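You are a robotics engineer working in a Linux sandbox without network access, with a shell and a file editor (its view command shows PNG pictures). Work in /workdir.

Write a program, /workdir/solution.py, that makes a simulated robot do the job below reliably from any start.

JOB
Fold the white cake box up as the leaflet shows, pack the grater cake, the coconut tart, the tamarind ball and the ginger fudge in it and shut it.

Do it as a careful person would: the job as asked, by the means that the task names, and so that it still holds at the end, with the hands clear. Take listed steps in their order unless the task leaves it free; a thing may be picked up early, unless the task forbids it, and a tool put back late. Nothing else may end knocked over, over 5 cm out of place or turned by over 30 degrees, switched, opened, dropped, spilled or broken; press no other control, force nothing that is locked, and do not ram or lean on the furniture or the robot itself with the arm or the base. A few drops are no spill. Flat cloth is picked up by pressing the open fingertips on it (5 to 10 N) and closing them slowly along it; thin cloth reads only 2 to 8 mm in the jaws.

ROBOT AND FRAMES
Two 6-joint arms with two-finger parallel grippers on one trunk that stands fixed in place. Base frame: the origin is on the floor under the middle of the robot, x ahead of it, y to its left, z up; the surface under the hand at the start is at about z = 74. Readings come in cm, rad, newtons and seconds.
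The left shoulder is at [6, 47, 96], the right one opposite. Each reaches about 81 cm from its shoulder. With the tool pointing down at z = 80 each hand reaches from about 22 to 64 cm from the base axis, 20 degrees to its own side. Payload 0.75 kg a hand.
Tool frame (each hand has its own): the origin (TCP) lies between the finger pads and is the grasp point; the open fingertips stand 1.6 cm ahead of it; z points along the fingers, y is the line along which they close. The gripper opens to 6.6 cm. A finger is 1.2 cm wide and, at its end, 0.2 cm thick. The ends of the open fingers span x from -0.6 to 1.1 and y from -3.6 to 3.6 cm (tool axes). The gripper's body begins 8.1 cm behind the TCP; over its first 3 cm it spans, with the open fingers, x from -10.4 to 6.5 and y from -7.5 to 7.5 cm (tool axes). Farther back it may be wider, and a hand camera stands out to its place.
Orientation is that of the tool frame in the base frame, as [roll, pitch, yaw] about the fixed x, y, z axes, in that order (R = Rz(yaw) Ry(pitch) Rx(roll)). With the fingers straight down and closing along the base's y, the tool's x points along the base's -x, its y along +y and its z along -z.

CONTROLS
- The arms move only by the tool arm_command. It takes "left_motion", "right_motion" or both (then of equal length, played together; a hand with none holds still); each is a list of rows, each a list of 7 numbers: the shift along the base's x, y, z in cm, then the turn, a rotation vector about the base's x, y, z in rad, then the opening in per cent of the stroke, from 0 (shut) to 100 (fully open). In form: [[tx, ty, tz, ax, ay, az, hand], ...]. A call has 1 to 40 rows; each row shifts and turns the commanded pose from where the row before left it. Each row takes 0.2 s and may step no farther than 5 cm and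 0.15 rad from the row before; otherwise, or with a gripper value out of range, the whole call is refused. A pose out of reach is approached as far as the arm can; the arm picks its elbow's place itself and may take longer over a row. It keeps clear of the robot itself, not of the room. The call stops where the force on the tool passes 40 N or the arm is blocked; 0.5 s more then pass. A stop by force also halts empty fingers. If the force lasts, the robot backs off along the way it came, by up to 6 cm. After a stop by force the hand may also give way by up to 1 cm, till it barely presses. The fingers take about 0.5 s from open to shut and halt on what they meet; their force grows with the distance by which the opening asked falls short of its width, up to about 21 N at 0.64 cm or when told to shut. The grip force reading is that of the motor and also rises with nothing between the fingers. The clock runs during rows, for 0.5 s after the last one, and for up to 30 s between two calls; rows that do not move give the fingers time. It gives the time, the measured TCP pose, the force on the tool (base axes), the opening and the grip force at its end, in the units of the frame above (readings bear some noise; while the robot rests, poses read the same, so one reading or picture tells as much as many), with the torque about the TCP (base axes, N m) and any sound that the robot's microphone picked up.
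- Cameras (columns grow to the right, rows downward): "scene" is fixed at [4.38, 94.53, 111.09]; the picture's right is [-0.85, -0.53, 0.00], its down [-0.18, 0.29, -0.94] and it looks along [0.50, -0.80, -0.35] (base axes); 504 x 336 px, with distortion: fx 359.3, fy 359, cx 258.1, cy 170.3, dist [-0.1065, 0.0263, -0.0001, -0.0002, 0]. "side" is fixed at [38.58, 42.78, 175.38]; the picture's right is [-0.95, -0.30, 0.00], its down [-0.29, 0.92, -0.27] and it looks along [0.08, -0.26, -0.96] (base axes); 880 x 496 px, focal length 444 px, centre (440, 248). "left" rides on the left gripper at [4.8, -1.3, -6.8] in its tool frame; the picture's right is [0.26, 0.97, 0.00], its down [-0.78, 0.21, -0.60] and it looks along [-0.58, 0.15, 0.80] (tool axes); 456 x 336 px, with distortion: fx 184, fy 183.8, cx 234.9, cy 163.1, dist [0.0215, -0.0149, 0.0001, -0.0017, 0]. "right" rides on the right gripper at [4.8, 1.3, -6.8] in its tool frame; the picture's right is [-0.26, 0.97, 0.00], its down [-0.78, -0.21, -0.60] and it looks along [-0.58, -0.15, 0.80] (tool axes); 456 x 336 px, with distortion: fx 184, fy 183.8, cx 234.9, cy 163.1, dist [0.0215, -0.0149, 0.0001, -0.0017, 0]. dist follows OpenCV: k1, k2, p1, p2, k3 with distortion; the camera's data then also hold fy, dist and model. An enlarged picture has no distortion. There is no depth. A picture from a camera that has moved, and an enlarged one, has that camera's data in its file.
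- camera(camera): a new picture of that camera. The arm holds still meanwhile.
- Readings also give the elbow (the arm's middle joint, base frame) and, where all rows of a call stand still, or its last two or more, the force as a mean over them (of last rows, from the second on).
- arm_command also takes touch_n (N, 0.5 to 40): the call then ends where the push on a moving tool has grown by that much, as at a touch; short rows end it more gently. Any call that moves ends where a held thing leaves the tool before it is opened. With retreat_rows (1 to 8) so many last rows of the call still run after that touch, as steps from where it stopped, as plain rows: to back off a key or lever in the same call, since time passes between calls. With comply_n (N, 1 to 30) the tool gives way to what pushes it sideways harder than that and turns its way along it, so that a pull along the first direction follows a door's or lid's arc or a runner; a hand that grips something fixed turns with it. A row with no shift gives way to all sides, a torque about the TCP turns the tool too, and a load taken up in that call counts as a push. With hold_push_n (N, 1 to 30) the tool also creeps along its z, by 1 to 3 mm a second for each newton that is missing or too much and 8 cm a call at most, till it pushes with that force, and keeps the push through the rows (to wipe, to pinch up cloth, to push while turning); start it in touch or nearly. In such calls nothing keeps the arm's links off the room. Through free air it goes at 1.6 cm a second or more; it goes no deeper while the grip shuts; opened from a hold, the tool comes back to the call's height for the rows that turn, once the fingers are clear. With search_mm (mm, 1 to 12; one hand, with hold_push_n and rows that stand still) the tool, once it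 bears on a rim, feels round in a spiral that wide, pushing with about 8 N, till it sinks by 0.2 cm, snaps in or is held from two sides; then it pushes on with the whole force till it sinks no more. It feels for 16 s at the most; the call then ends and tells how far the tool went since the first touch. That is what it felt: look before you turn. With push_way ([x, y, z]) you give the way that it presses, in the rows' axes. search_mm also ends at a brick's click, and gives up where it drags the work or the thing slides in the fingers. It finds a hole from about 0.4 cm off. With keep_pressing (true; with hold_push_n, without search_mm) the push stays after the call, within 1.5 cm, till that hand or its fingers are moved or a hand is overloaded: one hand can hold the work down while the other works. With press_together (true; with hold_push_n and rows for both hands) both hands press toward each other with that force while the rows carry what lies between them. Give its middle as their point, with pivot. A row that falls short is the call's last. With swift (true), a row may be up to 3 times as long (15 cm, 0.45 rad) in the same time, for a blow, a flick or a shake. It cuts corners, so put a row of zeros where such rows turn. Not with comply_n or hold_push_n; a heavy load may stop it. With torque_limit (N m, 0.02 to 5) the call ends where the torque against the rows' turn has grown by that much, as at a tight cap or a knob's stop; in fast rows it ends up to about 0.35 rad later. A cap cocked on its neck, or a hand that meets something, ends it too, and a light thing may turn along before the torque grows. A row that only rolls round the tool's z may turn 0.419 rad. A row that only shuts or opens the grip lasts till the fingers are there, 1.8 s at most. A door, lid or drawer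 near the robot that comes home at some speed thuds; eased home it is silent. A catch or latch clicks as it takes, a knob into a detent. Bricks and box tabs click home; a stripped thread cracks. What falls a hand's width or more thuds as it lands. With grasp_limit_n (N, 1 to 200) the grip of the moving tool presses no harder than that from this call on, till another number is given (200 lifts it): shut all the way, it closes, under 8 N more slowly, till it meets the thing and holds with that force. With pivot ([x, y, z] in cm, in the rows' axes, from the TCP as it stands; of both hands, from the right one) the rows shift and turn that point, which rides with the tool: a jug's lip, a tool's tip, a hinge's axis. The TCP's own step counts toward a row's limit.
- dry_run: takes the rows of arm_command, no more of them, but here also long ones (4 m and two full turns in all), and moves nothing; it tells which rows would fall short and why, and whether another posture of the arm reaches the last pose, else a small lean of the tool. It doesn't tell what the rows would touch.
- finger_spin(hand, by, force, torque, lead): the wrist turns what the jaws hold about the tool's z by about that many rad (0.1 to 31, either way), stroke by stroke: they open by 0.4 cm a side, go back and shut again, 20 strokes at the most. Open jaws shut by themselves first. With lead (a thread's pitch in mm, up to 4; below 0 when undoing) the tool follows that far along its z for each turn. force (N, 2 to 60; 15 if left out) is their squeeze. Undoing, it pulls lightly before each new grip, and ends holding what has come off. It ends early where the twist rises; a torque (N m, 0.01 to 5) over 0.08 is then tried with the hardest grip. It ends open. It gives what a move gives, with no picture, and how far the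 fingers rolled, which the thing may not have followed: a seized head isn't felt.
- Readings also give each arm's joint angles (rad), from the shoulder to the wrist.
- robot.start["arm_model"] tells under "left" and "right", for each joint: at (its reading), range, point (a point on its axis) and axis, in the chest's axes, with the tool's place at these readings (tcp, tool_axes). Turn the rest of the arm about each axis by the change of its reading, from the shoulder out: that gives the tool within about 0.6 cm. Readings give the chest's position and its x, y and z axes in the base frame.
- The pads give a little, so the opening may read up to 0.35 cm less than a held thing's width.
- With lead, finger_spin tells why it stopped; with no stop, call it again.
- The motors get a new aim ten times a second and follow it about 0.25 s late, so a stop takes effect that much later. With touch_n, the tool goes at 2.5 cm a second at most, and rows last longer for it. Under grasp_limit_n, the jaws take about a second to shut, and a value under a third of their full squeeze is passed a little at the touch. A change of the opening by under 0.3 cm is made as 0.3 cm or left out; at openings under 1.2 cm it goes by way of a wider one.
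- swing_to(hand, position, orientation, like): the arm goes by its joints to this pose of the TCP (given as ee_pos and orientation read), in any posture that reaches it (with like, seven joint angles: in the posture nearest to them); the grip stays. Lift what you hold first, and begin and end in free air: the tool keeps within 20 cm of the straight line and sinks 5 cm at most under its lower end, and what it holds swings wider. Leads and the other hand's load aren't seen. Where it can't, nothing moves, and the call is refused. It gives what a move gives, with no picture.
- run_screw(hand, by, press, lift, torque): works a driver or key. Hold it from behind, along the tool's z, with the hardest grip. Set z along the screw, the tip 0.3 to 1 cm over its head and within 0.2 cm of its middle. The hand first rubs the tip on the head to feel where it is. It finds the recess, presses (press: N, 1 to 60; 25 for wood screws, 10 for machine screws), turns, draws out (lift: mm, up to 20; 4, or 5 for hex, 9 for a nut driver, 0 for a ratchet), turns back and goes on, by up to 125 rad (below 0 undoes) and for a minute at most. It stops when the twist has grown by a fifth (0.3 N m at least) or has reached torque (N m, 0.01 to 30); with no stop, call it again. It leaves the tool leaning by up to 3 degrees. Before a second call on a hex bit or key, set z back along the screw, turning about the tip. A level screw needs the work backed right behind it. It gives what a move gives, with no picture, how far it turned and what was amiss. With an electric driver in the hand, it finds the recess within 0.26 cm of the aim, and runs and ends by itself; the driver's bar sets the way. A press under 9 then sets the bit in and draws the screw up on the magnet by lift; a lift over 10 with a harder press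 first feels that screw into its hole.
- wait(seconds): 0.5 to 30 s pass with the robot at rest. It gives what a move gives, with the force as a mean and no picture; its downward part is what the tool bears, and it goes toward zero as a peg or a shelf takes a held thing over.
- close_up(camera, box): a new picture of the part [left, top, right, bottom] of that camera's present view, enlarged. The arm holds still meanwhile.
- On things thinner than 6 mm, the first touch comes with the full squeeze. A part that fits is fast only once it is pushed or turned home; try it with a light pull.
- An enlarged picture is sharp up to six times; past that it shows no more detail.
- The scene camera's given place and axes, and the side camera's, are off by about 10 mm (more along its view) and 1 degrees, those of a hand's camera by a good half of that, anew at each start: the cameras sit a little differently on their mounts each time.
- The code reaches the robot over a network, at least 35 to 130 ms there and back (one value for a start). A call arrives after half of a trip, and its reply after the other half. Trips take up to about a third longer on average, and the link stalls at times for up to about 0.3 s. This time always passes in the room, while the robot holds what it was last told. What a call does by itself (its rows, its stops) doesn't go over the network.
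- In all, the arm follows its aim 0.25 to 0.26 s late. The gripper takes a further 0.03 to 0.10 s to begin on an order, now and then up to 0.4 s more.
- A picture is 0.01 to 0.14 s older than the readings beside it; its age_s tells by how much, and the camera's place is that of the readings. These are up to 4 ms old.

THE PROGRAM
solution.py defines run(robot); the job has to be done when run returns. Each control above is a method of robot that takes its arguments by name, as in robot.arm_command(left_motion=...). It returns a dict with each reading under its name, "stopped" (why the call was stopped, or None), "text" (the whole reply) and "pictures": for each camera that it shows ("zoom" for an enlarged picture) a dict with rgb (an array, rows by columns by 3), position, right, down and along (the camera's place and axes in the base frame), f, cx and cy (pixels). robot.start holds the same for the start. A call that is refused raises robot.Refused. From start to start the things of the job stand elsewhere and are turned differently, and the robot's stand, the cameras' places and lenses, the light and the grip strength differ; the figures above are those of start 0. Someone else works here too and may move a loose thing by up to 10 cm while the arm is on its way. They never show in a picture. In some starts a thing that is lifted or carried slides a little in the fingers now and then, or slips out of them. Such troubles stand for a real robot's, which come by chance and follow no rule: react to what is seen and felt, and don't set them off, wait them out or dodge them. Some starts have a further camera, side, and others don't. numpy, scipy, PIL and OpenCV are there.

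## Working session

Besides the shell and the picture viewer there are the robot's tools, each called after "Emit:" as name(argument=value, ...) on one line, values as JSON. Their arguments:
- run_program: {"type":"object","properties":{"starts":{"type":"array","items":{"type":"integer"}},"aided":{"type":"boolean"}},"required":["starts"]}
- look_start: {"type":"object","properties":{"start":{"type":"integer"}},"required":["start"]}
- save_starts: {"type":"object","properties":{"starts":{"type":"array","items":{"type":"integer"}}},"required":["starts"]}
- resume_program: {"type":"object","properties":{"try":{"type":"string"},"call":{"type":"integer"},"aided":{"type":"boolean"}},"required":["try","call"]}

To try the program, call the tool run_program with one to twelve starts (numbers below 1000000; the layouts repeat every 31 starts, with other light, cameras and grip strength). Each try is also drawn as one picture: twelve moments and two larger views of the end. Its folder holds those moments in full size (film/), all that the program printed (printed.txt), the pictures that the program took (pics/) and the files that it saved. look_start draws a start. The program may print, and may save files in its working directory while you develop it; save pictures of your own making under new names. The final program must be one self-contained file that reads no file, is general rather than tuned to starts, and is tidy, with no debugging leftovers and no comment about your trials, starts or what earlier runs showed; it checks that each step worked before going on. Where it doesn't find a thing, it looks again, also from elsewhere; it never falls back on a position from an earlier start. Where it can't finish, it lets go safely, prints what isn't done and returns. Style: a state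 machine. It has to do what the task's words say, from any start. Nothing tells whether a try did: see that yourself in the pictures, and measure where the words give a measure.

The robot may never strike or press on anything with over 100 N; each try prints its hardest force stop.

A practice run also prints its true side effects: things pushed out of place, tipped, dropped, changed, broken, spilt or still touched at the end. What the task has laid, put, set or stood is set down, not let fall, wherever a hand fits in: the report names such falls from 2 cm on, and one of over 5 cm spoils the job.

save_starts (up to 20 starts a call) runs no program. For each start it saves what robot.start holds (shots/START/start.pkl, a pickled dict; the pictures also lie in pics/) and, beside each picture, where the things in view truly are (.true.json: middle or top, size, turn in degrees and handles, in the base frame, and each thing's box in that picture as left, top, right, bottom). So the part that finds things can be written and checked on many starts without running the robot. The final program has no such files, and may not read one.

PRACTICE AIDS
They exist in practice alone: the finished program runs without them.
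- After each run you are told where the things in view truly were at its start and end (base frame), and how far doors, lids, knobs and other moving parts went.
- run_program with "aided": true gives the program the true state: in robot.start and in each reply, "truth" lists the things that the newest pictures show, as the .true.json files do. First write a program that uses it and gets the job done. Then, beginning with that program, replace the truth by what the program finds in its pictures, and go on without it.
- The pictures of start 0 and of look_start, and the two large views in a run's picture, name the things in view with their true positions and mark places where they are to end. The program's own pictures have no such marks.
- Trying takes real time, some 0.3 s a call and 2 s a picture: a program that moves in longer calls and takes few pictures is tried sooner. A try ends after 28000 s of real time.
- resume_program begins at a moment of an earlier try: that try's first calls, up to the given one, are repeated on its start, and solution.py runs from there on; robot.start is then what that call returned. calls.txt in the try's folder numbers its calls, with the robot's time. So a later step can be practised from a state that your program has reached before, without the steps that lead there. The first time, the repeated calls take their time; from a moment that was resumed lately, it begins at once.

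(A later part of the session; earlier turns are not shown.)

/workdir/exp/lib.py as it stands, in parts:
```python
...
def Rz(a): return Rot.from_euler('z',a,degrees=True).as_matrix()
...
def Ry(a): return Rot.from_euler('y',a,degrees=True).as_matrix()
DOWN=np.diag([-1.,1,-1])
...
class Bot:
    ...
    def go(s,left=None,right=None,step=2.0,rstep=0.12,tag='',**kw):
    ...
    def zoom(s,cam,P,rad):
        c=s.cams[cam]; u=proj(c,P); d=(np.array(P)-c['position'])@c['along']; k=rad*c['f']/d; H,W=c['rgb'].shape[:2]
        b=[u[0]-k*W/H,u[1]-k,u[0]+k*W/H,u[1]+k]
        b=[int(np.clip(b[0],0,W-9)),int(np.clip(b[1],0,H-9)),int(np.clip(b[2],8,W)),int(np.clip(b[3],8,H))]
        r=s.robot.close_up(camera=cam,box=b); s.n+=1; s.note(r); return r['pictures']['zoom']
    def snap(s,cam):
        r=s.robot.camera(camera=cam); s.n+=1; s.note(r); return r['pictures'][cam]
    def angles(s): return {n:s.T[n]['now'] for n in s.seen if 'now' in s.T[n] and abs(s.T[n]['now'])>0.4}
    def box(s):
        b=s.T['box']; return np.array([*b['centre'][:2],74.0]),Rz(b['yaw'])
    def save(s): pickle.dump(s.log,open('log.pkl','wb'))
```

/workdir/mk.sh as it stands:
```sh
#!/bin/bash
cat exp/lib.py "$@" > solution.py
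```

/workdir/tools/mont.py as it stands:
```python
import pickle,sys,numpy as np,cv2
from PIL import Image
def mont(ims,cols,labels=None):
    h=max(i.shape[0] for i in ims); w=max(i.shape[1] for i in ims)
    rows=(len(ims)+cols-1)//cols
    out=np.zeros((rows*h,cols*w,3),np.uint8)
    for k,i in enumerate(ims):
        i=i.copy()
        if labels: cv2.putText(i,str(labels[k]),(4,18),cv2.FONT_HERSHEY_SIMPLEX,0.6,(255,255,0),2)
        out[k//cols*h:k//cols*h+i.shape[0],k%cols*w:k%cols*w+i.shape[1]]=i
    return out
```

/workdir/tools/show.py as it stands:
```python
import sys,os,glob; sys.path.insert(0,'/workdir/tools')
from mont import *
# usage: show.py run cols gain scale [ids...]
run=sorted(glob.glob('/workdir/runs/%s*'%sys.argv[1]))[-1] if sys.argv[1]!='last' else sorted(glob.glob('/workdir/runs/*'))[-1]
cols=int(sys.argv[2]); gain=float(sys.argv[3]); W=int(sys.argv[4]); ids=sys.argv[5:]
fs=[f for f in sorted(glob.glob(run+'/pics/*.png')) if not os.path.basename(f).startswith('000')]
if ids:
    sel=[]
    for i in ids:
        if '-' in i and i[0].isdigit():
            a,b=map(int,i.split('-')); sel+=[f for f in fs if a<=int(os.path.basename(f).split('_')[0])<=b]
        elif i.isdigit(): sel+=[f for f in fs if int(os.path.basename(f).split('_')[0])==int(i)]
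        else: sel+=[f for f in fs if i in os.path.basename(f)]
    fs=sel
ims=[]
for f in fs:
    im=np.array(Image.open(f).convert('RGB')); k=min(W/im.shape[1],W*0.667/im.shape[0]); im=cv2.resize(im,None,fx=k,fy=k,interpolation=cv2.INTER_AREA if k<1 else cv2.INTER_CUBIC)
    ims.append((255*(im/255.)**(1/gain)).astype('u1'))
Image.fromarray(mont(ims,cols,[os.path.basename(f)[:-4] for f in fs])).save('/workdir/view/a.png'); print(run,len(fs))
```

Emit:
run_program(starts=[0], aided=true)

```text
start 0: the program ran to its end; ended at 15 s after 22 calls; force stops 0; side effects: sweet box flap is still touched; picture: runs/006_start0/film.png
truly, at the start (base frame, cm): white cake box middle [41.0, 19.8, 74.1], turned 17.0 degrees; grater cake middle [45.0, -8.2, 75.5], turned -69.0 degrees; white cake box inside top [41.0, 19.9, 74.3], turned 17.0 degrees; coconut tart middle [47.3, -15.9, 75.4], turned -73.0 degrees; tamarind ball middle [53.0, -5.7, 75.7], turned -73.0 degrees; ginger fudge middle [55.4, -13.4, 75.4], turned 7.0 degrees; white cake box left side middle [30.9, 16.7, 74.1], turned to 0.0 degrees (shut 90.0, open 0.0); white cake box left front ear middle [34.1, 5.9, 74.1], turned to -0.0 degrees (shut 90.0, open 0.0); white cake box front wall middle [44.2, 9.1, 74.1], turned to -0.0 degrees (shut 90.0, open 0.0); white cake box wall top middle [45.0, 6.4, 74.1], turned to -0.0 degrees (shut 90.0, open 0.0); white cake box left back ear middle [27.7, 27.3, 74.1], turned to 0.0 degrees (shut 90.0, open 0.0); cooling tray middle [50.2, -10.8, 74.6], turned -73.0 degrees; white cake box inner wall middle [45.8, 3.8, 74.1], turned to 0.0 degrees (shut 90.0, open 0.0); white cake box back wall middle [37.9, 30.4, 74.1], turned to -0.0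 degrees (shut 90.0, open 0.0); white cake box right side middle [51.2, 22.8, 74.1], turned to 0.0 degrees (shut 90.0, open 0.0); white cake box right front ear middle [54.4, 12.0, 74.1], turned to -0.0 degrees (shut 90.0, open 0.0)
truly, at the end (base frame, cm): white cake box middle [41.9, 16.9, 74.1], turned 16.0 degrees; grater cake middle [45.0, -8.2, 75.5], turned -69.0 degrees; white cake box inside top [41.8, 17.1, 74.3], turned 16.0 degrees; coconut tart middle [47.3, -15.9, 75.4], turned -73.0 degrees; tamarind ball middle [53.0, -5.7, 75.7], turned -73.0 degrees; ginger fudge middle [55.4, -13.4, 75.4], turned 7.0 degrees; white cake box lid flap middle [32.8, 47.5, 74.1], turned to 0.0 degrees (shut 90.0, open 0.0); white cake box lid middle [35.7, 37.8, 74.1], turned to -0.0 degrees (shut 90.0, open 0.0); white cake box right lid wing middle [44.8, 40.8, 74.1], turned to 0.0 degrees (shut 90.0, open 0.0); white cake box left lid wing middle [26.4, 35.3, 74.1], turned to 0.0 degrees (shut 90.0, open 0.0); white cake box back wall middle [38.7, 27.6, 74.1], turned to -0.0 degrees (shut 90.0, open 0.0); white cake box right back ear middle [48.9, 30.5, 74.2], turned to 0.0 degrees (shut 90.0, open 0.0); white cake box left back ear middle [28.6, 24.5, 74.2], turned to 0.0 degrees (shut 90.0, open 0.0); white cake box left front ear middle [34.9, 3.1, 74.1], turned to 0.0 degrees (shut 90.0, open 0.0); cooling tray middle [50.2, -10.8, 74.6], turned -73.0 degrees; white cake box inner wall middle [46.6, 0.9, 74.1], turned to -0.0 degrees (shut 90.0, open 0.0)
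truly, parts that move: white cake box left side turns from 90 (shut) to 0 (open) degrees: 0 at the start, 0 to 0 on the way, 0 at the end; white cake box left front ear turns from 90 (shut) to 0 (open) degrees: -0 at the start, -0 to -0 on the way, 0 at the end; white cake box front wall turns from 90 (shut) to 0 (open) degrees: -0 at the start, -0 to -0 on the way, -0 at the end; white cake box wall top turns from 90 (shut) to 0 (open) degrees: -0 at the start, -0 to -0 on the way, -0 at the end; white cake box left back ear turns from 90 (shut) to 0 (open) degrees: 0 at the start, 0 to 0 on the way, 0 at the end; white cake box inner wall turns from 90 (shut) to 0 (open) degrees: 0 at the start, 0 to 0 on the way, -0 at the end; white cake box back wall turns from 90 (shut) to 0 (open) degrees: -0 at the start, -0 to -0 on the way, -0 at the end; white cake box right side turns from 90 (shut) to 0 (open) degrees: 0 at the start, 0 to 0 on the way, 0 at the end
1  left t 3.4 p [30.32 53.29 93.45] err [-0.28 -0.51  0.72] rerr [-0.71 -0.1   0.68] F [-4.5, -7.0, 0.0] w 6.6 0.1 
2  left t 5.3 p [30.22 53.38 80.59] err [-0.38 -0.42  0.86] rerr [-1.32  0.13  0.69] F [-4.2, -4.1, 4.9] w 6.6 0.0 
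5  left t 6.6 p [30.21 53.41 79.12] err [-0.39 -0.39  0.89] rerr [-1.32  0.13  0.57] F [-5.4, -4.0, 5.4] w 6.6 0.0 
[-0.53 35.66  1.38]
6  left t 7.4 p [30.24 53.45 78.6 ] err [-0.36 -0.35  0.87] rerr [-1.32  0.13  0.69] F [-4.6, -4.3, 5.8] w 6.6 0.1 
[-0.49 35.69  0.86]
7  left t 8.2 p [30.21 53.43 78.16] err [-0.39 -0.37  0.93] rerr [-1.32  0.13  0.57] F [-5.1, -4.4, 6.3] w 6.6 0.2 
[-0.52 35.68  0.42]
8  left t 8.9 p [30.24 53.46 77.61] err [-0.36 -0.34  0.88] rerr [-1.32  0.13  0.57] F [-4.5, -3.1, 7.9] w 6.6 0.0 
[-0.49 35.7  -0.13]
9  left t 9.7 p [30.27 53.53 77.48] err [-0.33 -0.27  1.25] rerr [-1.39 -0.02  0.8 ] F [-9.0, -1.2, 20.5] w 6.32 0.0 
[-0.43 35.75 -0.26]
12  left t 10.8 p [30.46 53.45 77.44] err [-0.44  0.6   1.21] rerr [-1.36 -0.14  1.6 ] F [-13.6, 18.6, 24.5] w 6.26 0.0 
[-0.27 35.62 -0.3 ]
{} {'name': 'white cake box', 'centre': [41.0, 19.8, 74.1], 'size': [16.3, 17.3, 0.3], 'yaw': 17.0, 'tilt': 0, 'foot_top_z': [74.0, 74.3]}
14  left t 11.8 p [31.14 52.87 77.49] err [-0.05  0.98  1.26] rerr [-0.63 -0.51  2.4 ] F [-5.8, 19.5, 19.4] w 6.32 0.0 
[ 0.24 34.9  -0.25]
{} {'name': 'white cake box', 'centre': [41.0, 19.8, 74.1], 'size': [16.3, 17.3, 0.3], 'yaw': 17.0, 'tilt': 0, 'foot_top_z': [74.0, 74.3]}
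16  left t 13.0 p [31.67 51.95 77.5 ] err [0.19 1.02 1.27] rerr [-0.45 -0.87  2.4 ] F [-3.0, 18.7, 16.9] w 6.36 0.1 
[ 0.51 33.87 -0.24]
{} {'name': 'white cake box', 'centre': [41.0, 19.8, 74.1], 'size': [16.3, 17.3, 0.3], 'yaw': 17.0, 'tilt': 0, 'foot_top_z': [74.0, 74.3]}
18  left t 14.3 p [32.02 50.02 77.48] err [0.25 0.04 1.25] rerr [-1.32 -0.84  1.19] F [3.5, 5.4, 13.0] w 6.32 0.0 
[ 0.27 31.87 -0.26]
{} {'name': 'white cake box', 'centre': [41.6, 17.9, 74.1], 'size': [16.3, 17.3, 0.3], 'yaw': 17.0, 'tilt': 0, 'foot_top_z': [74.0, 74.3]}
20  left t 15.3 p [32.28 49.01 77.48] err [ 0.21 -0.01  1.25] rerr [-1.55 -0.67  1.19] F [2.8, 4.8, 12.7] w 6.29 0.1 
[ 0.21 30.82 -0.26]
{} {'name': 'white cake box', 'centre': [41.9, 16.9, 74.2], 'size': [16.3, 17.3, 0.3], 'yaw': 16.0, 'tilt': 0, 'foot_top_z': [74.0, 74.3]}
{} {'name': 'white cake box', 'centre': [41.9, 16.9, 74.1], 'size': [16.3, 17.3, 0.3], 'yaw': 16.0, 'tilt': 0, 'foot_top_z': [74.0, 74.3]}
```

```bash
cd /workdir; python3 tools/show.py last 3 1.4 560
```

```text
/workdir/runs/006_start0 10
```

View /workdir/view/a.png

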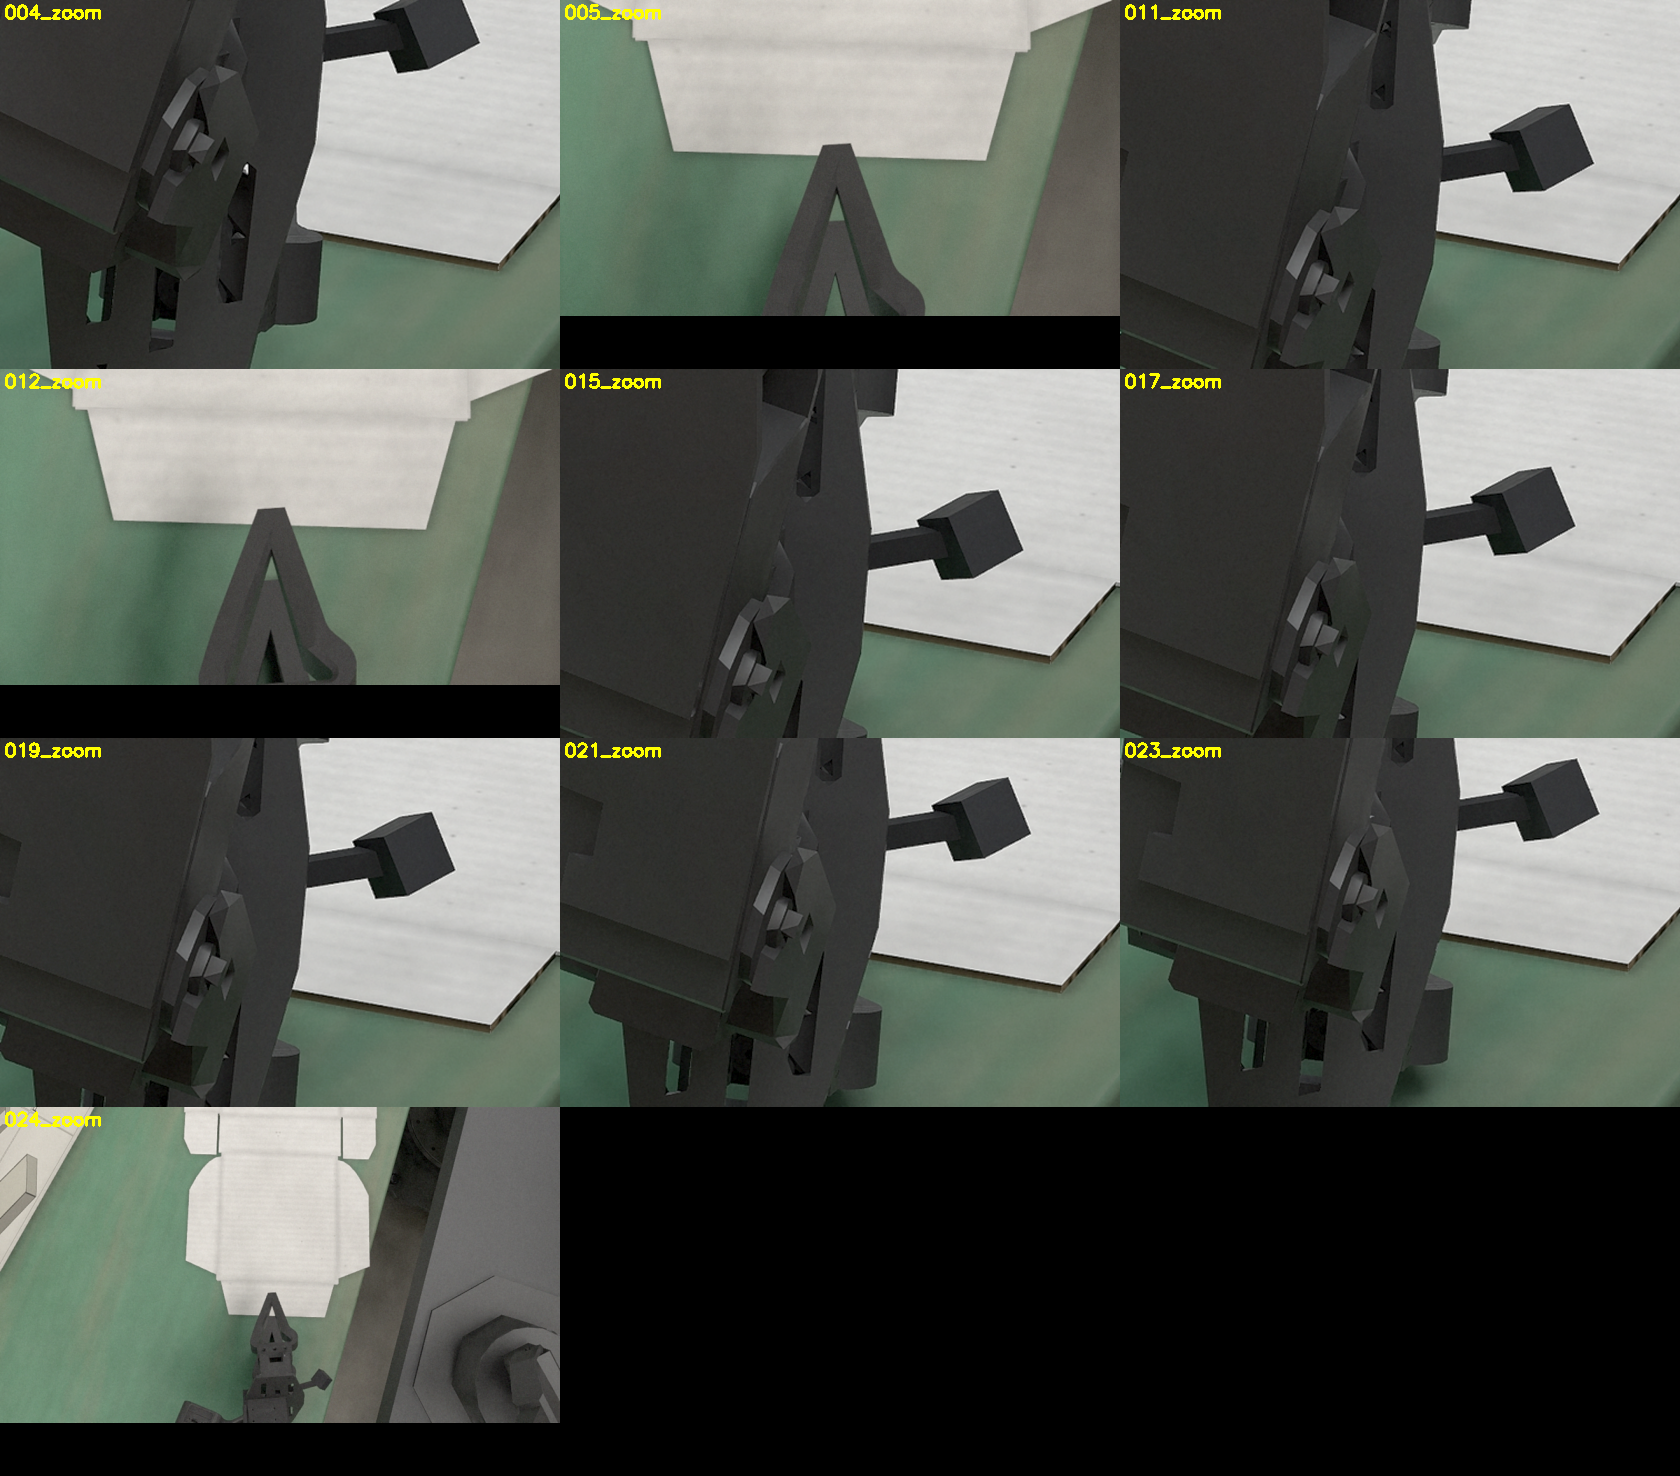

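```bash
cd /workdir; cat > exp/e3.py <<'E'
def run(robot):
    b=Bot(robot); o,B=b.box(); yaw=b.T['box']['yaw']
    W=lambda x,y,z:o+B@[x,y,z]
    def pose(x,z,tilt,w,y=0):
        # inner finger tip at box (x,y,z); tool y along box +X ; tilt>0: top leans toward +X
        R=B@Ry(tilt)@Rz(-90)@DOWN
        return (W(x,y,z)-R@[0,w/2,1.6],R,w/6.6*100)
    def rep():
        p,R=b.pose('left'); w=b.r['left_width']; o2,B2=b.box()
        print('   in',B.T@(p+R@[0,w/2,1.6]-o),'out',B.T@(p+R@[0,-w/2,1.6]-o),'tq',b.r['left_wrist_torque'])
    def look():
        b.zoom('scene',W(-9,0,3),6); a=b.angles(); b.snap('left'); a.update(b.angles()); print('   ',a,b.T['box']['centre'],b.T['box']['yaw'],b.T['box']['tilt'])
    b.go(left=[pose(-7.5,12,-3,6.6)],step=3); b.snap('left')
    b.go(left=[pose(-7.5,1.5,-3,6.6)]); rep(); look()
    b.go(left=[pose(-7.5,-0.9,-3,6.6)],step=.5); rep(); look()
    b.go(left=[pose(-7.5,-0.9,-3,5.1)+(5,)]); rep(); look()
    for t,w in((5,5.05),(15,5.0),(30,4.9),(45,4.8)):
        b.go(left=[pose(-7.5,-0.9,t,w)+(5,)],step=.5,rstep=.05); rep(); look()
    b.go(left=[pose(-7.5,-0.9,45,6.6)+(5,)]); rep(); look()
    b.save()
E
./mk.sh exp/e3.py
```

```text
(no output)
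```

Emit:
run_program(starts=[0], aided=true)

```text
start 0: the program ran to its end; ended at 18 s after 26 calls; force stops 0; side effects: sweet box is still touched; picture: runs/007_start0/film.png
truly, at the start (base frame, cm): white cake box middle [41.0, 19.8, 74.1], turned 17.0 degrees; grater cake middle [45.0, -8.2, 75.5], turned -69.0 degrees; white cake box inside top [41.0, 19.9, 74.3], turned 17.0 degrees; coconut tart middle [47.3, -15.9, 75.4], turned -73.0 degrees; tamarind ball middle [53.0, -5.7, 75.7], turned -73.0 degrees; ginger fudge middle [55.4, -13.4, 75.4], turned 7.0 degrees; white cake box left side middle [30.9, 16.7, 74.1], turned to 0.0 degrees (shut 90.0, open 0.0); white cake box left front ear middle [34.1, 5.9, 74.1], turned to -0.0 degrees (shut 90.0, open 0.0); white cake box front wall middle [44.2, 9.1, 74.1], turned to -0.0 degrees (shut 90.0, open 0.0); white cake box wall top middle [45.0, 6.4, 74.1], turned to -0.0 degrees (shut 90.0, open 0.0); white cake box left back ear middle [27.7, 27.3, 74.1], turned to 0.0 degrees (shut 90.0, open 0.0); cooling tray middle [50.2, -10.8, 74.6], turned -73.0 degrees; white cake box inner wall middle [45.8, 3.8, 74.1], turned to 0.0 degrees (shut 90.0, open 0.0); white cake box back wall middle [37.9, 30.4, 74.1], turned to -0.0 degrees (shut 90.0, open 0.0); white cake box right side middle [51.2, 22.8, 74.1], turned to 0.0 degrees (shut 90.0, open 0.0); white cake box right front ear middle [54.4, 12.0, 74.1], turned to -0.0 degrees (shut 90.0, open 0.0)
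truly, at the end (base frame, cm): white cake box middle [41.2, 19.2, 74.1], turned 17.0 degrees; grater cake middle [45.0, -8.2, 75.5], turned -69.0 degrees; white cake box inside top [41.1, 19.4, 74.3], turned 17.0 degrees; coconut tart middle [47.3, -15.9, 75.4], turned -73.0 degrees; tamarind ball middle [53.0, -5.7, 75.7], turned -73.0 degrees; ginger fudge middle [55.4, -13.4, 75.4], turned 7.0 degrees; white cake box left side middle [31.0, 16.2, 74.2], turned to 0.1 degrees (shut 90.0, open 0.0); white cake box left back ear middle [27.8, 26.8, 74.2], turned to 0.1 degrees (shut 90.0, open 0.0); white cake box left front ear middle [34.3, 5.4, 74.2], turned to -0.0 degrees (shut 90.0, open 0.0); white cake box back wall middle [37.9, 29.9, 74.2], turned to 0.1 degrees (shut 90.0, open 0.0); white cake box front wall middle [44.4, 8.6, 74.2], turned to 0.0 degrees (shut 90.0, open 0.0); white cake box wall top middle [45.2, 5.9, 74.2], turned to -0.0 degrees (shut 90.0, open 0.0); white cake box inner wall middle [46.0, 3.3, 74.2], turned to -0.0 degrees (shut 90.0, open 0.0); white cake box right side middle [51.3, 22.3, 74.2], turned to -0.0 degrees (shut 90.0, open 0.0); white cake box left lid wing middle [25.6, 37.5, 74.2], turned to 0.0 degrees (shut 90.0, open 0.0); white cake box right back ear middle [48.1, 32.9, 74.2], turned to 0.0 degrees (shut 90.0, open 0.0)
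truly, parts that move: white cake box left side turns from 90 (shut) to 0 (open) degrees: 0 at the start, 0 to 0.1 on the way, 0.1 at the end; white cake box left front ear turns from 90 (shut) to 0 (open) degrees: -0 at the start, -0 to -0 on the way, -0 at the end; white cake box front wall turns from 90 (shut) to 0 (open) degrees: -0 at the start, -0 to -0 on the way, 0 at the end; white cake box wall top turns from 90 (shut) to 0 (open) degrees: -0 at the start, -0 to -0 on the way, -0 at the end; white cake box left back ear turns from 90 (shut) to 0 (open) degrees: 0 at the start, 0 to 0.1 on the way, 0.1 at the end; white cake box inner wall turns from 90 (shut) to 0 (open) degrees: 0 at the start, 0 to 0 on the way, -0 at the end; white cake box back wall turns from 90 (shut) to 0 (open) degrees: -0 at the start, -0 to 0.1 on the way, 0.1 at the end; white cake box right side turns from 90 (shut) to 0 (open) degrees: 0 at the start, 0 to 0 on the way, -0 at the end
1  left t 2.8 p [30.51 16.72 87.36] err [-0.09  0.1  -0.07] rerr [0.18 1.72 0.61] F [6.5, -7.7, -0.2] w 6.6 0.1 
3  left t 4.6 p [30.62 16.55 77.84] err [ 0.02 -0.07  0.91] rerr [-0.9   0.79  0.08] F [1.9, -3.4, 3.7] w 6.6 0.0 
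   in [-7.52 -0.08  2.36] out [-14.12  -0.1    2.13] tq [0.25, 0.24, 0.1]
    {} [41.0, 19.8, 74.1] 17.0 0
6  left t 6.3 p [30.68 16.52 75.89] err [ 0.08 -0.1   1.36] rerr [-1.11  0.48  0.48] F [-0.4, 1.3, 15.1] w 6.56 0.0 
   in [-7.49 -0.11  0.42] out [-14.04  -0.17   0.16] tq [0.57, -0.08, 0.19]
    {} [41.1, 19.7, 74.1] 17.0 0
9  left t 8.5 p [31.08 16.7  75.84] err [-0.23 -0.14  1.28] rerr [-1.03  0.63 -0.21] F [-7.5, 5.8, 15.8] w 5.54 8.1 
   in [-7.57 -0.1   0.34] out [-13.1   -0.08   0.14] tq [0.3, -0.23, 0.1]
    {} [41.0, 19.7, 74.1] 17.0 0
12  left t 10.3 p [31.48 16.94 76.11] err [-0.08  0.03  1.2 ] rerr [-0.72  0.4   0.08] F [-8.0, 10.2, 14.0] w 5.07 0.0 
   in [-7.57  0.03  0.27] out [-12.62   0.03   0.76] tq [0.1, -0.47, 0.07]
    {} [41.0, 19.6, 74.1] 17.0 0
15  left t 12.0 p [31.8  17.22 76.41] err [-0.11  0.2   1.12] rerr [-0.42  0.58  0.6 ] F [-8.6, 10.1, 13.2] w 5.07 0.1 
   in [-7.54  0.23  0.18] out [-12.43   0.19   1.55] tq [0.18, -0.5, 0.11]
    {} [41.0, 19.6, 74.1] 17.0 0
18  left t 13.9 p [32.42 17.41 76.72] err [-0.14  0.19  1.01] rerr [-0.1   0.69  0.77] F [-10.2, 9.5, 11.1] w 5.03 0.0 
   in [-7.56  0.25  0.06] out [-11.88   0.18   2.63] tq [0.17, -0.38, 0.12]
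    {} [41.1, 19.4, 74.1] 17.0 0
21  left t 16.4 p [33.01 17.59 76.83] err [-0.28  0.15  0.9 ] rerr [-0.05  1.14  0.6 ] F [-6.4, 4.9, 8.1] w 4.83 0.0 
   in [-7.77  0.24 -0.02] out [-11.11   0.19   3.46] tq [0.15, -0.12, -0.01]
    {} [41.1, 19.3, 74.1] 17.0 0
24  left t 18.1 p [32.68 17.37 77.29] err [0.   0.11 0.73] rerr [0.05 2.13 1.01] F [11.5, -2.6, 10.0] w 6.32 0.1 
   in [-7.68  0.17 -0.11] out [-11.99   0.04   4.51] tq [0.52, 0.37, -0.34]
    {} [41.2, 19.2, 74.1] 17.0 0
```

```bash
cd /workdir; python3 tools/show.py last 4 1.3 470
```

```text
/workdir/runs/007_start0 17
```

View /workdir/view/a.png

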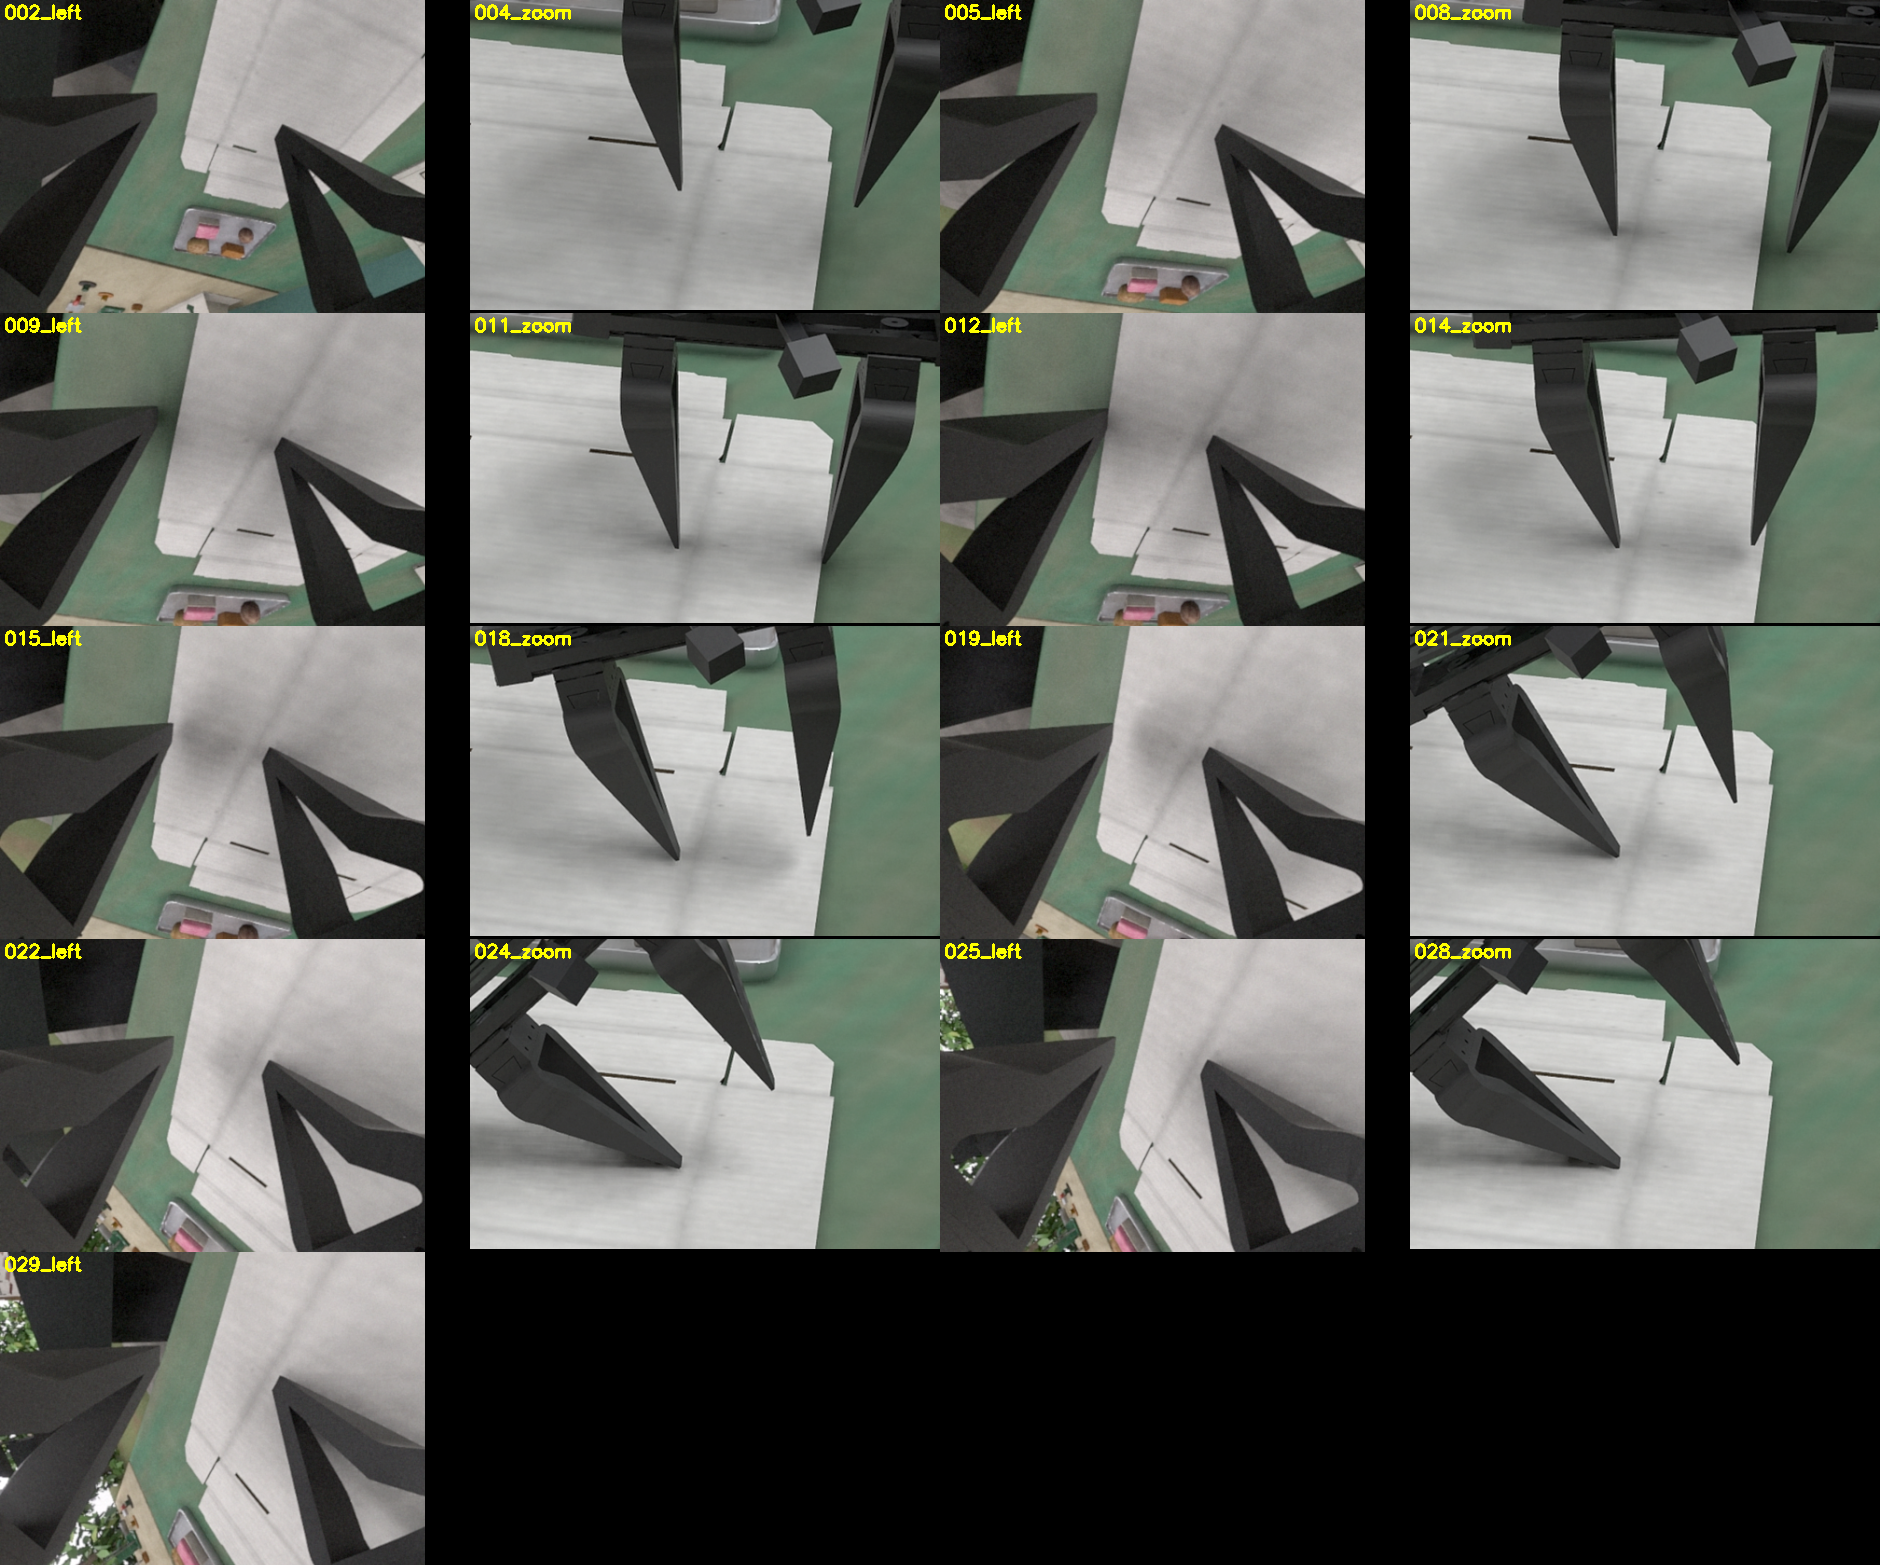

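```bash
cd /workdir; cat > exp/e3.py <<'E'
def run(robot):
    b=Bot(robot); o,B=b.box(); yaw=b.T['box']['yaw']
    W=lambda x,y,z:o+B@[x,y,z]
    def pose(x,z,tilt,w,y=0):
        # inner finger tip at box (x,y,z); tool y along box +X ; tilt>0: top leans toward +X
        R=B@Ry(tilt)@Rz(-90)@DOWN
        return (W(x,y,z)-R@[0,w/2,1.6],R,w/6.6*100)
    def rep():
        p,R=b.pose('left'); w=b.r['left_width']; o2,B2=b.box()
        print('   in',B.T@(p+R@[0,w/2,1.6]-o),'out',B.T@(p+R@[0,-w/2,1.6]-o),'tq',b.r['left_wrist_torque'])
    def look():
        b.zoom('scene',W(-11,0,1),3); a=b.angles(); print('   ',a,b.T['box']['centre'],b.T['box']['yaw'],b.T['box']['tilt'])
    b.go(left=[pose(-7.5,12,-4,6.6)],step=3)
    b.go(left=[pose(-7.5,1.5,-4,6.6)]); rep()
    b.go(left=[pose(-7.5,-0.9,-4,6.6)],step=.5); rep(); look()
    b.go(left=[pose(-7.5,-0.9,-4,5.1)+(5,)]); rep(); look()
    b.go(left=[pose(-7.5,-0.9,-4,4.6)+(5,)]); rep(); look()
    for t,w in((-2,4.6),(0,4.6),(2,4.6),(5,4.6),(15,4.6),(30,4.6),(45,4.6)):
        b.go(left=[pose(-7.5,-0.9,t,w)+(3,)],step=.5,rstep=.05); rep(); look()
    b.go(left=[pose(-7.5,-0.9,45,6.6)+(5,)]); rep(); look()
    b.save()
E
./mk.sh exp/e3.py
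```

```text
(no output)
```

Emit:
run_program(starts=[0], aided=true)

```text
start 0: the program ran to its end; ended at 45 s after 24 calls; force stops 0; side effects: sweet box is still touched; picture: runs/008_start0/film.png
truly, at the start (base frame, cm): white cake box middle [41.0, 19.8, 74.1], turned 17.0 degrees; grater cake middle [45.0, -8.2, 75.5], turned -69.0 degrees; white cake box inside top [41.0, 19.9, 74.3], turned 17.0 degrees; coconut tart middle [47.3, -15.9, 75.4], turned -73.0 degrees; tamarind ball middle [53.0, -5.7, 75.7], turned -73.0 degrees; ginger fudge middle [55.4, -13.4, 75.4], turned 7.0 degrees; white cake box left side middle [30.9, 16.7, 74.1], turned to 0.0 degrees (shut 90.0, open 0.0); white cake box left front ear middle [34.1, 5.9, 74.1], turned to -0.0 degrees (shut 90.0, open 0.0); white cake box front wall middle [44.2, 9.1, 74.1], turned to -0.0 degrees (shut 90.0, open 0.0); white cake box wall top middle [45.0, 6.4, 74.1], turned to -0.0 degrees (shut 90.0, open 0.0); white cake box left back ear middle [27.7, 27.3, 74.1], turned to 0.0 degrees (shut 90.0, open 0.0); cooling tray middle [50.2, -10.8, 74.6], turned -73.0 degrees; white cake box inner wall middle [45.8, 3.8, 74.1], turned to 0.0 degrees (shut 90.0, open 0.0); white cake box back wall middle [37.9, 30.4, 74.1], turned to -0.0 degrees (shut 90.0, open 0.0); white cake box right side middle [51.2, 22.8, 74.1], turned to 0.0 degrees (shut 90.0, open 0.0); white cake box right front ear middle [54.4, 12.0, 74.1], turned to -0.0 degrees (shut 90.0, open 0.0)
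truly, at the end (base frame, cm): white cake box middle [41.4, 19.5, 74.1], turned 17.0 degrees; grater cake middle [45.0, -8.2, 75.5], turned -69.0 degrees; white cake box inside top [41.3, 19.6, 74.3], turned 17.0 degrees; coconut tart middle [47.3, -15.9, 75.4], turned -73.0 degrees; tamarind ball middle [53.0, -5.7, 75.7], turned -73.0 degrees; ginger fudge middle [55.4, -13.4, 75.4], turned 7.0 degrees; white cake box left side middle [31.2, 16.3, 74.2], turned to 0.5 degrees (shut 90.0, open 0.0); white cake box left back ear middle [28.0, 26.9, 74.2], turned to 0.1 degrees (shut 90.0, open 0.0); white cake box left front ear middle [34.6, 5.6, 74.2], turned to -0.0 degrees (shut 90.0, open 0.0); white cake box back wall middle [38.1, 30.1, 74.2], turned to 0.1 degrees (shut 90.0, open 0.0); white cake box front wall middle [44.7, 8.8, 74.2], turned to 0.0 degrees (shut 90.0, open 0.0); white cake box wall top middle [45.5, 6.2, 74.2], turned to -0.0 degrees (shut 90.0, open 0.0); white cake box inner wall middle [46.3, 3.5, 74.2], turned to -0.0 degrees (shut 90.0, open 0.0); white cake box right side middle [51.5, 22.6, 74.2], turned to -0.0 degrees (shut 90.0, open 0.0); white cake box left lid wing middle [25.7, 37.7, 74.2], turned to 0.0 degrees (shut 90.0, open 0.0); white cake box right back ear middle [48.2, 33.2, 74.2], turned to 0.0 degrees (shut 90.0, open 0.0)
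truly, parts that move: white cake box left side turns from 90 (shut) to 0 (open) degrees: 0 at the start, 0 to 4.5 on the way, 0.5 at the end; white cake box left front ear turns from 90 (shut) to 0 (open) degrees: -0 at the start, -0 to -0 on the way, -0 at the end; white cake box front wall turns from 90 (shut) to 0 (open) degrees: -0 at the start, -0 to -0 on the way, 0 at the end; white cake box wall top turns from 90 (shut) to 0 (open) degrees: -0 at the start, -0 to -0 on the way, -0 at the end; white cake box left back ear turns from 90 (shut) to 0 (open) degrees: 0 at the start, 0 to 0.1 on the way, 0.1 at the end; white cake box inner wall turns from 90 (shut) to 0 (open) degrees: 0 at the start, 0 to 0 on the way, -0 at the end; white cake box back wall turns from 90 (shut) to 0 (open) degrees: -0 at the start, -0 to 0.1 on the way, 0.1 at the end; white cake box right side turns from 90 (shut) to 0 (open) degrees: 0 at the start, 0 to 0 on the way, -0 at the end
48 -0.15  0.37] out [-14.03  -0.19   0.02] tq [0.75, -0.32, 0.25]
    {} [41.1, 19.7, 74.1] 17.0 0
5  left t 7.8 p [31.12 16.64 75.82] err [-0.17 -0.19  1.3 ] rerr [-0.93  0.69  0.19] F [-9.0, 7.6, 17.9] w 5.58 10.4 
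   in [-7.5  -0.14  0.37] out [-13.07  -0.16   0.07] tq [0.23, -0.28, 0.11]
    {} [41.1, 19.7, 74.1] 17.0 0
7  left t 33.5 p [31.22 16.47 75.83] err [-0.31 -0.43  1.29] rerr [-1.18  0.55 -0.44] F [-8.4, 2.2, 16.2] w 5.24 12.2 
   in [-7.62 -0.37  0.38] out [-12.86  -0.34   0.09] tq [0.33, -0.21, -0.03]
    {} [41.3, 19.7, 74.1] 17.0 0
9  left t 34.7 p [31.29 16.53 75.89] err [-0.29 -0.39  1.27] rerr [-1.43  0.18 -0.38] F [-9.3, 6.2, 15.9] w 5.24 11.9 
   in [-7.58 -0.34  0.36] out [-12.82  -0.31   0.23] tq [0.1, -0.54, 0.02]
    {'left side': 2.4} [41.3, 19.7, 74.1] 17.0 0
11  left t 35.9 p [31.36 16.59 75.97] err [-0.27 -0.34  1.27] rerr [-0.94  0.35 -0.32] F [-10.6, 7.2, 16.0] w 5.24 11.2 
   in [-7.55 -0.29  0.34] out [-12.79  -0.26   0.4 ] tq [0.09, -0.53, -0.03]
    {'left side': 4.5} [41.3, 19.7, 74.1] 17.0 0
13  left t 37.2 p [31.59 16.71 76.02] err [-0.09 -0.24  1.24] rerr [-1.11  0.3  -0.21] F [-6.5, 5.4, 14.3] w 4.62 0.1 
   in [-7.67 -0.24  0.32] out [-12.28  -0.22   0.53] tq [0.15, -0.13, -0.03]
    {'left side': 0.5} [41.3, 19.6, 74.1] 17.0 0
15  left t 38.4 p [31.71 16.81 76.09] err [-0.06 -0.17  1.2 ] rerr [-1.02  0.61 -0.15] F [-9.1, 7.6, 13.7] w 4.59 0.1 
   in [-7.64 -0.17  0.26] out [-12.21  -0.16   0.73] tq [0.04, -0.46, 0.07]
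    {'left side': 0.5} [41.3, 19.6, 74.1] 17.0 0
17  left t 39.8 p [32.   17.1  76.36] err [-0.1   0.02  1.12] rerr [-0.82  0.51  0.31] F [-8.8, 7.5, 12.5] w 4.59 0.1 
   in [-7.62  0.04  0.2 ] out [-12.04   0.02   1.44] tq [0.1, -0.42, 0.07]
    {'left side': 0.5} [41.3, 19.6, 74.1] 17.0 0
19  left t 41.6 p [32.51 17.45 76.61] err [-0.18  0.19  0.97] rerr [-0.16  0.91  0.6 ] F [-9.4, 8.7, 12.4] w 4.56 0.0 
   in [-7.67  0.25  0.07] out [-11.58   0.21   2.41] tq [0.16, -0.33, 0.14]
    {'left side': 0.5} [41.3, 19.6, 74.1] 17.0 0
21  left t 43.5 p [33.15 17.64 76.74] err [-0.2   0.18  0.88] rerr [0.3  1.36 0.49] F [-11.4, 8.7, 9.0] w 4.56 0.1 
   in [-7.72  0.27 -0.01] out [-10.87   0.2    3.28] tq [0.13, -0.23, 0.09]
    {'left side': 0.5} [41.3, 19.5, 74.1] 17.0 0
23  left t 45.1 p [32.72 17.4  77.3 ] err [0.04 0.14 0.74] rerr [0.05 2.13 0.9 ] F [10.8, -3.8, 8.8] w 6.36 0.0 
   in [-7.62  0.18 -0.12] out [-11.96   0.06   4.54] tq [0.41, 0.35, -0.32]
    {'left side': 0.5} [41.4, 19.5, 74.1] 17.0 0
```

```bash
cd /workdir; python3 tools/show.py last 4 1.3 470
```

```text
/workdir/runs/008_start0 11
```

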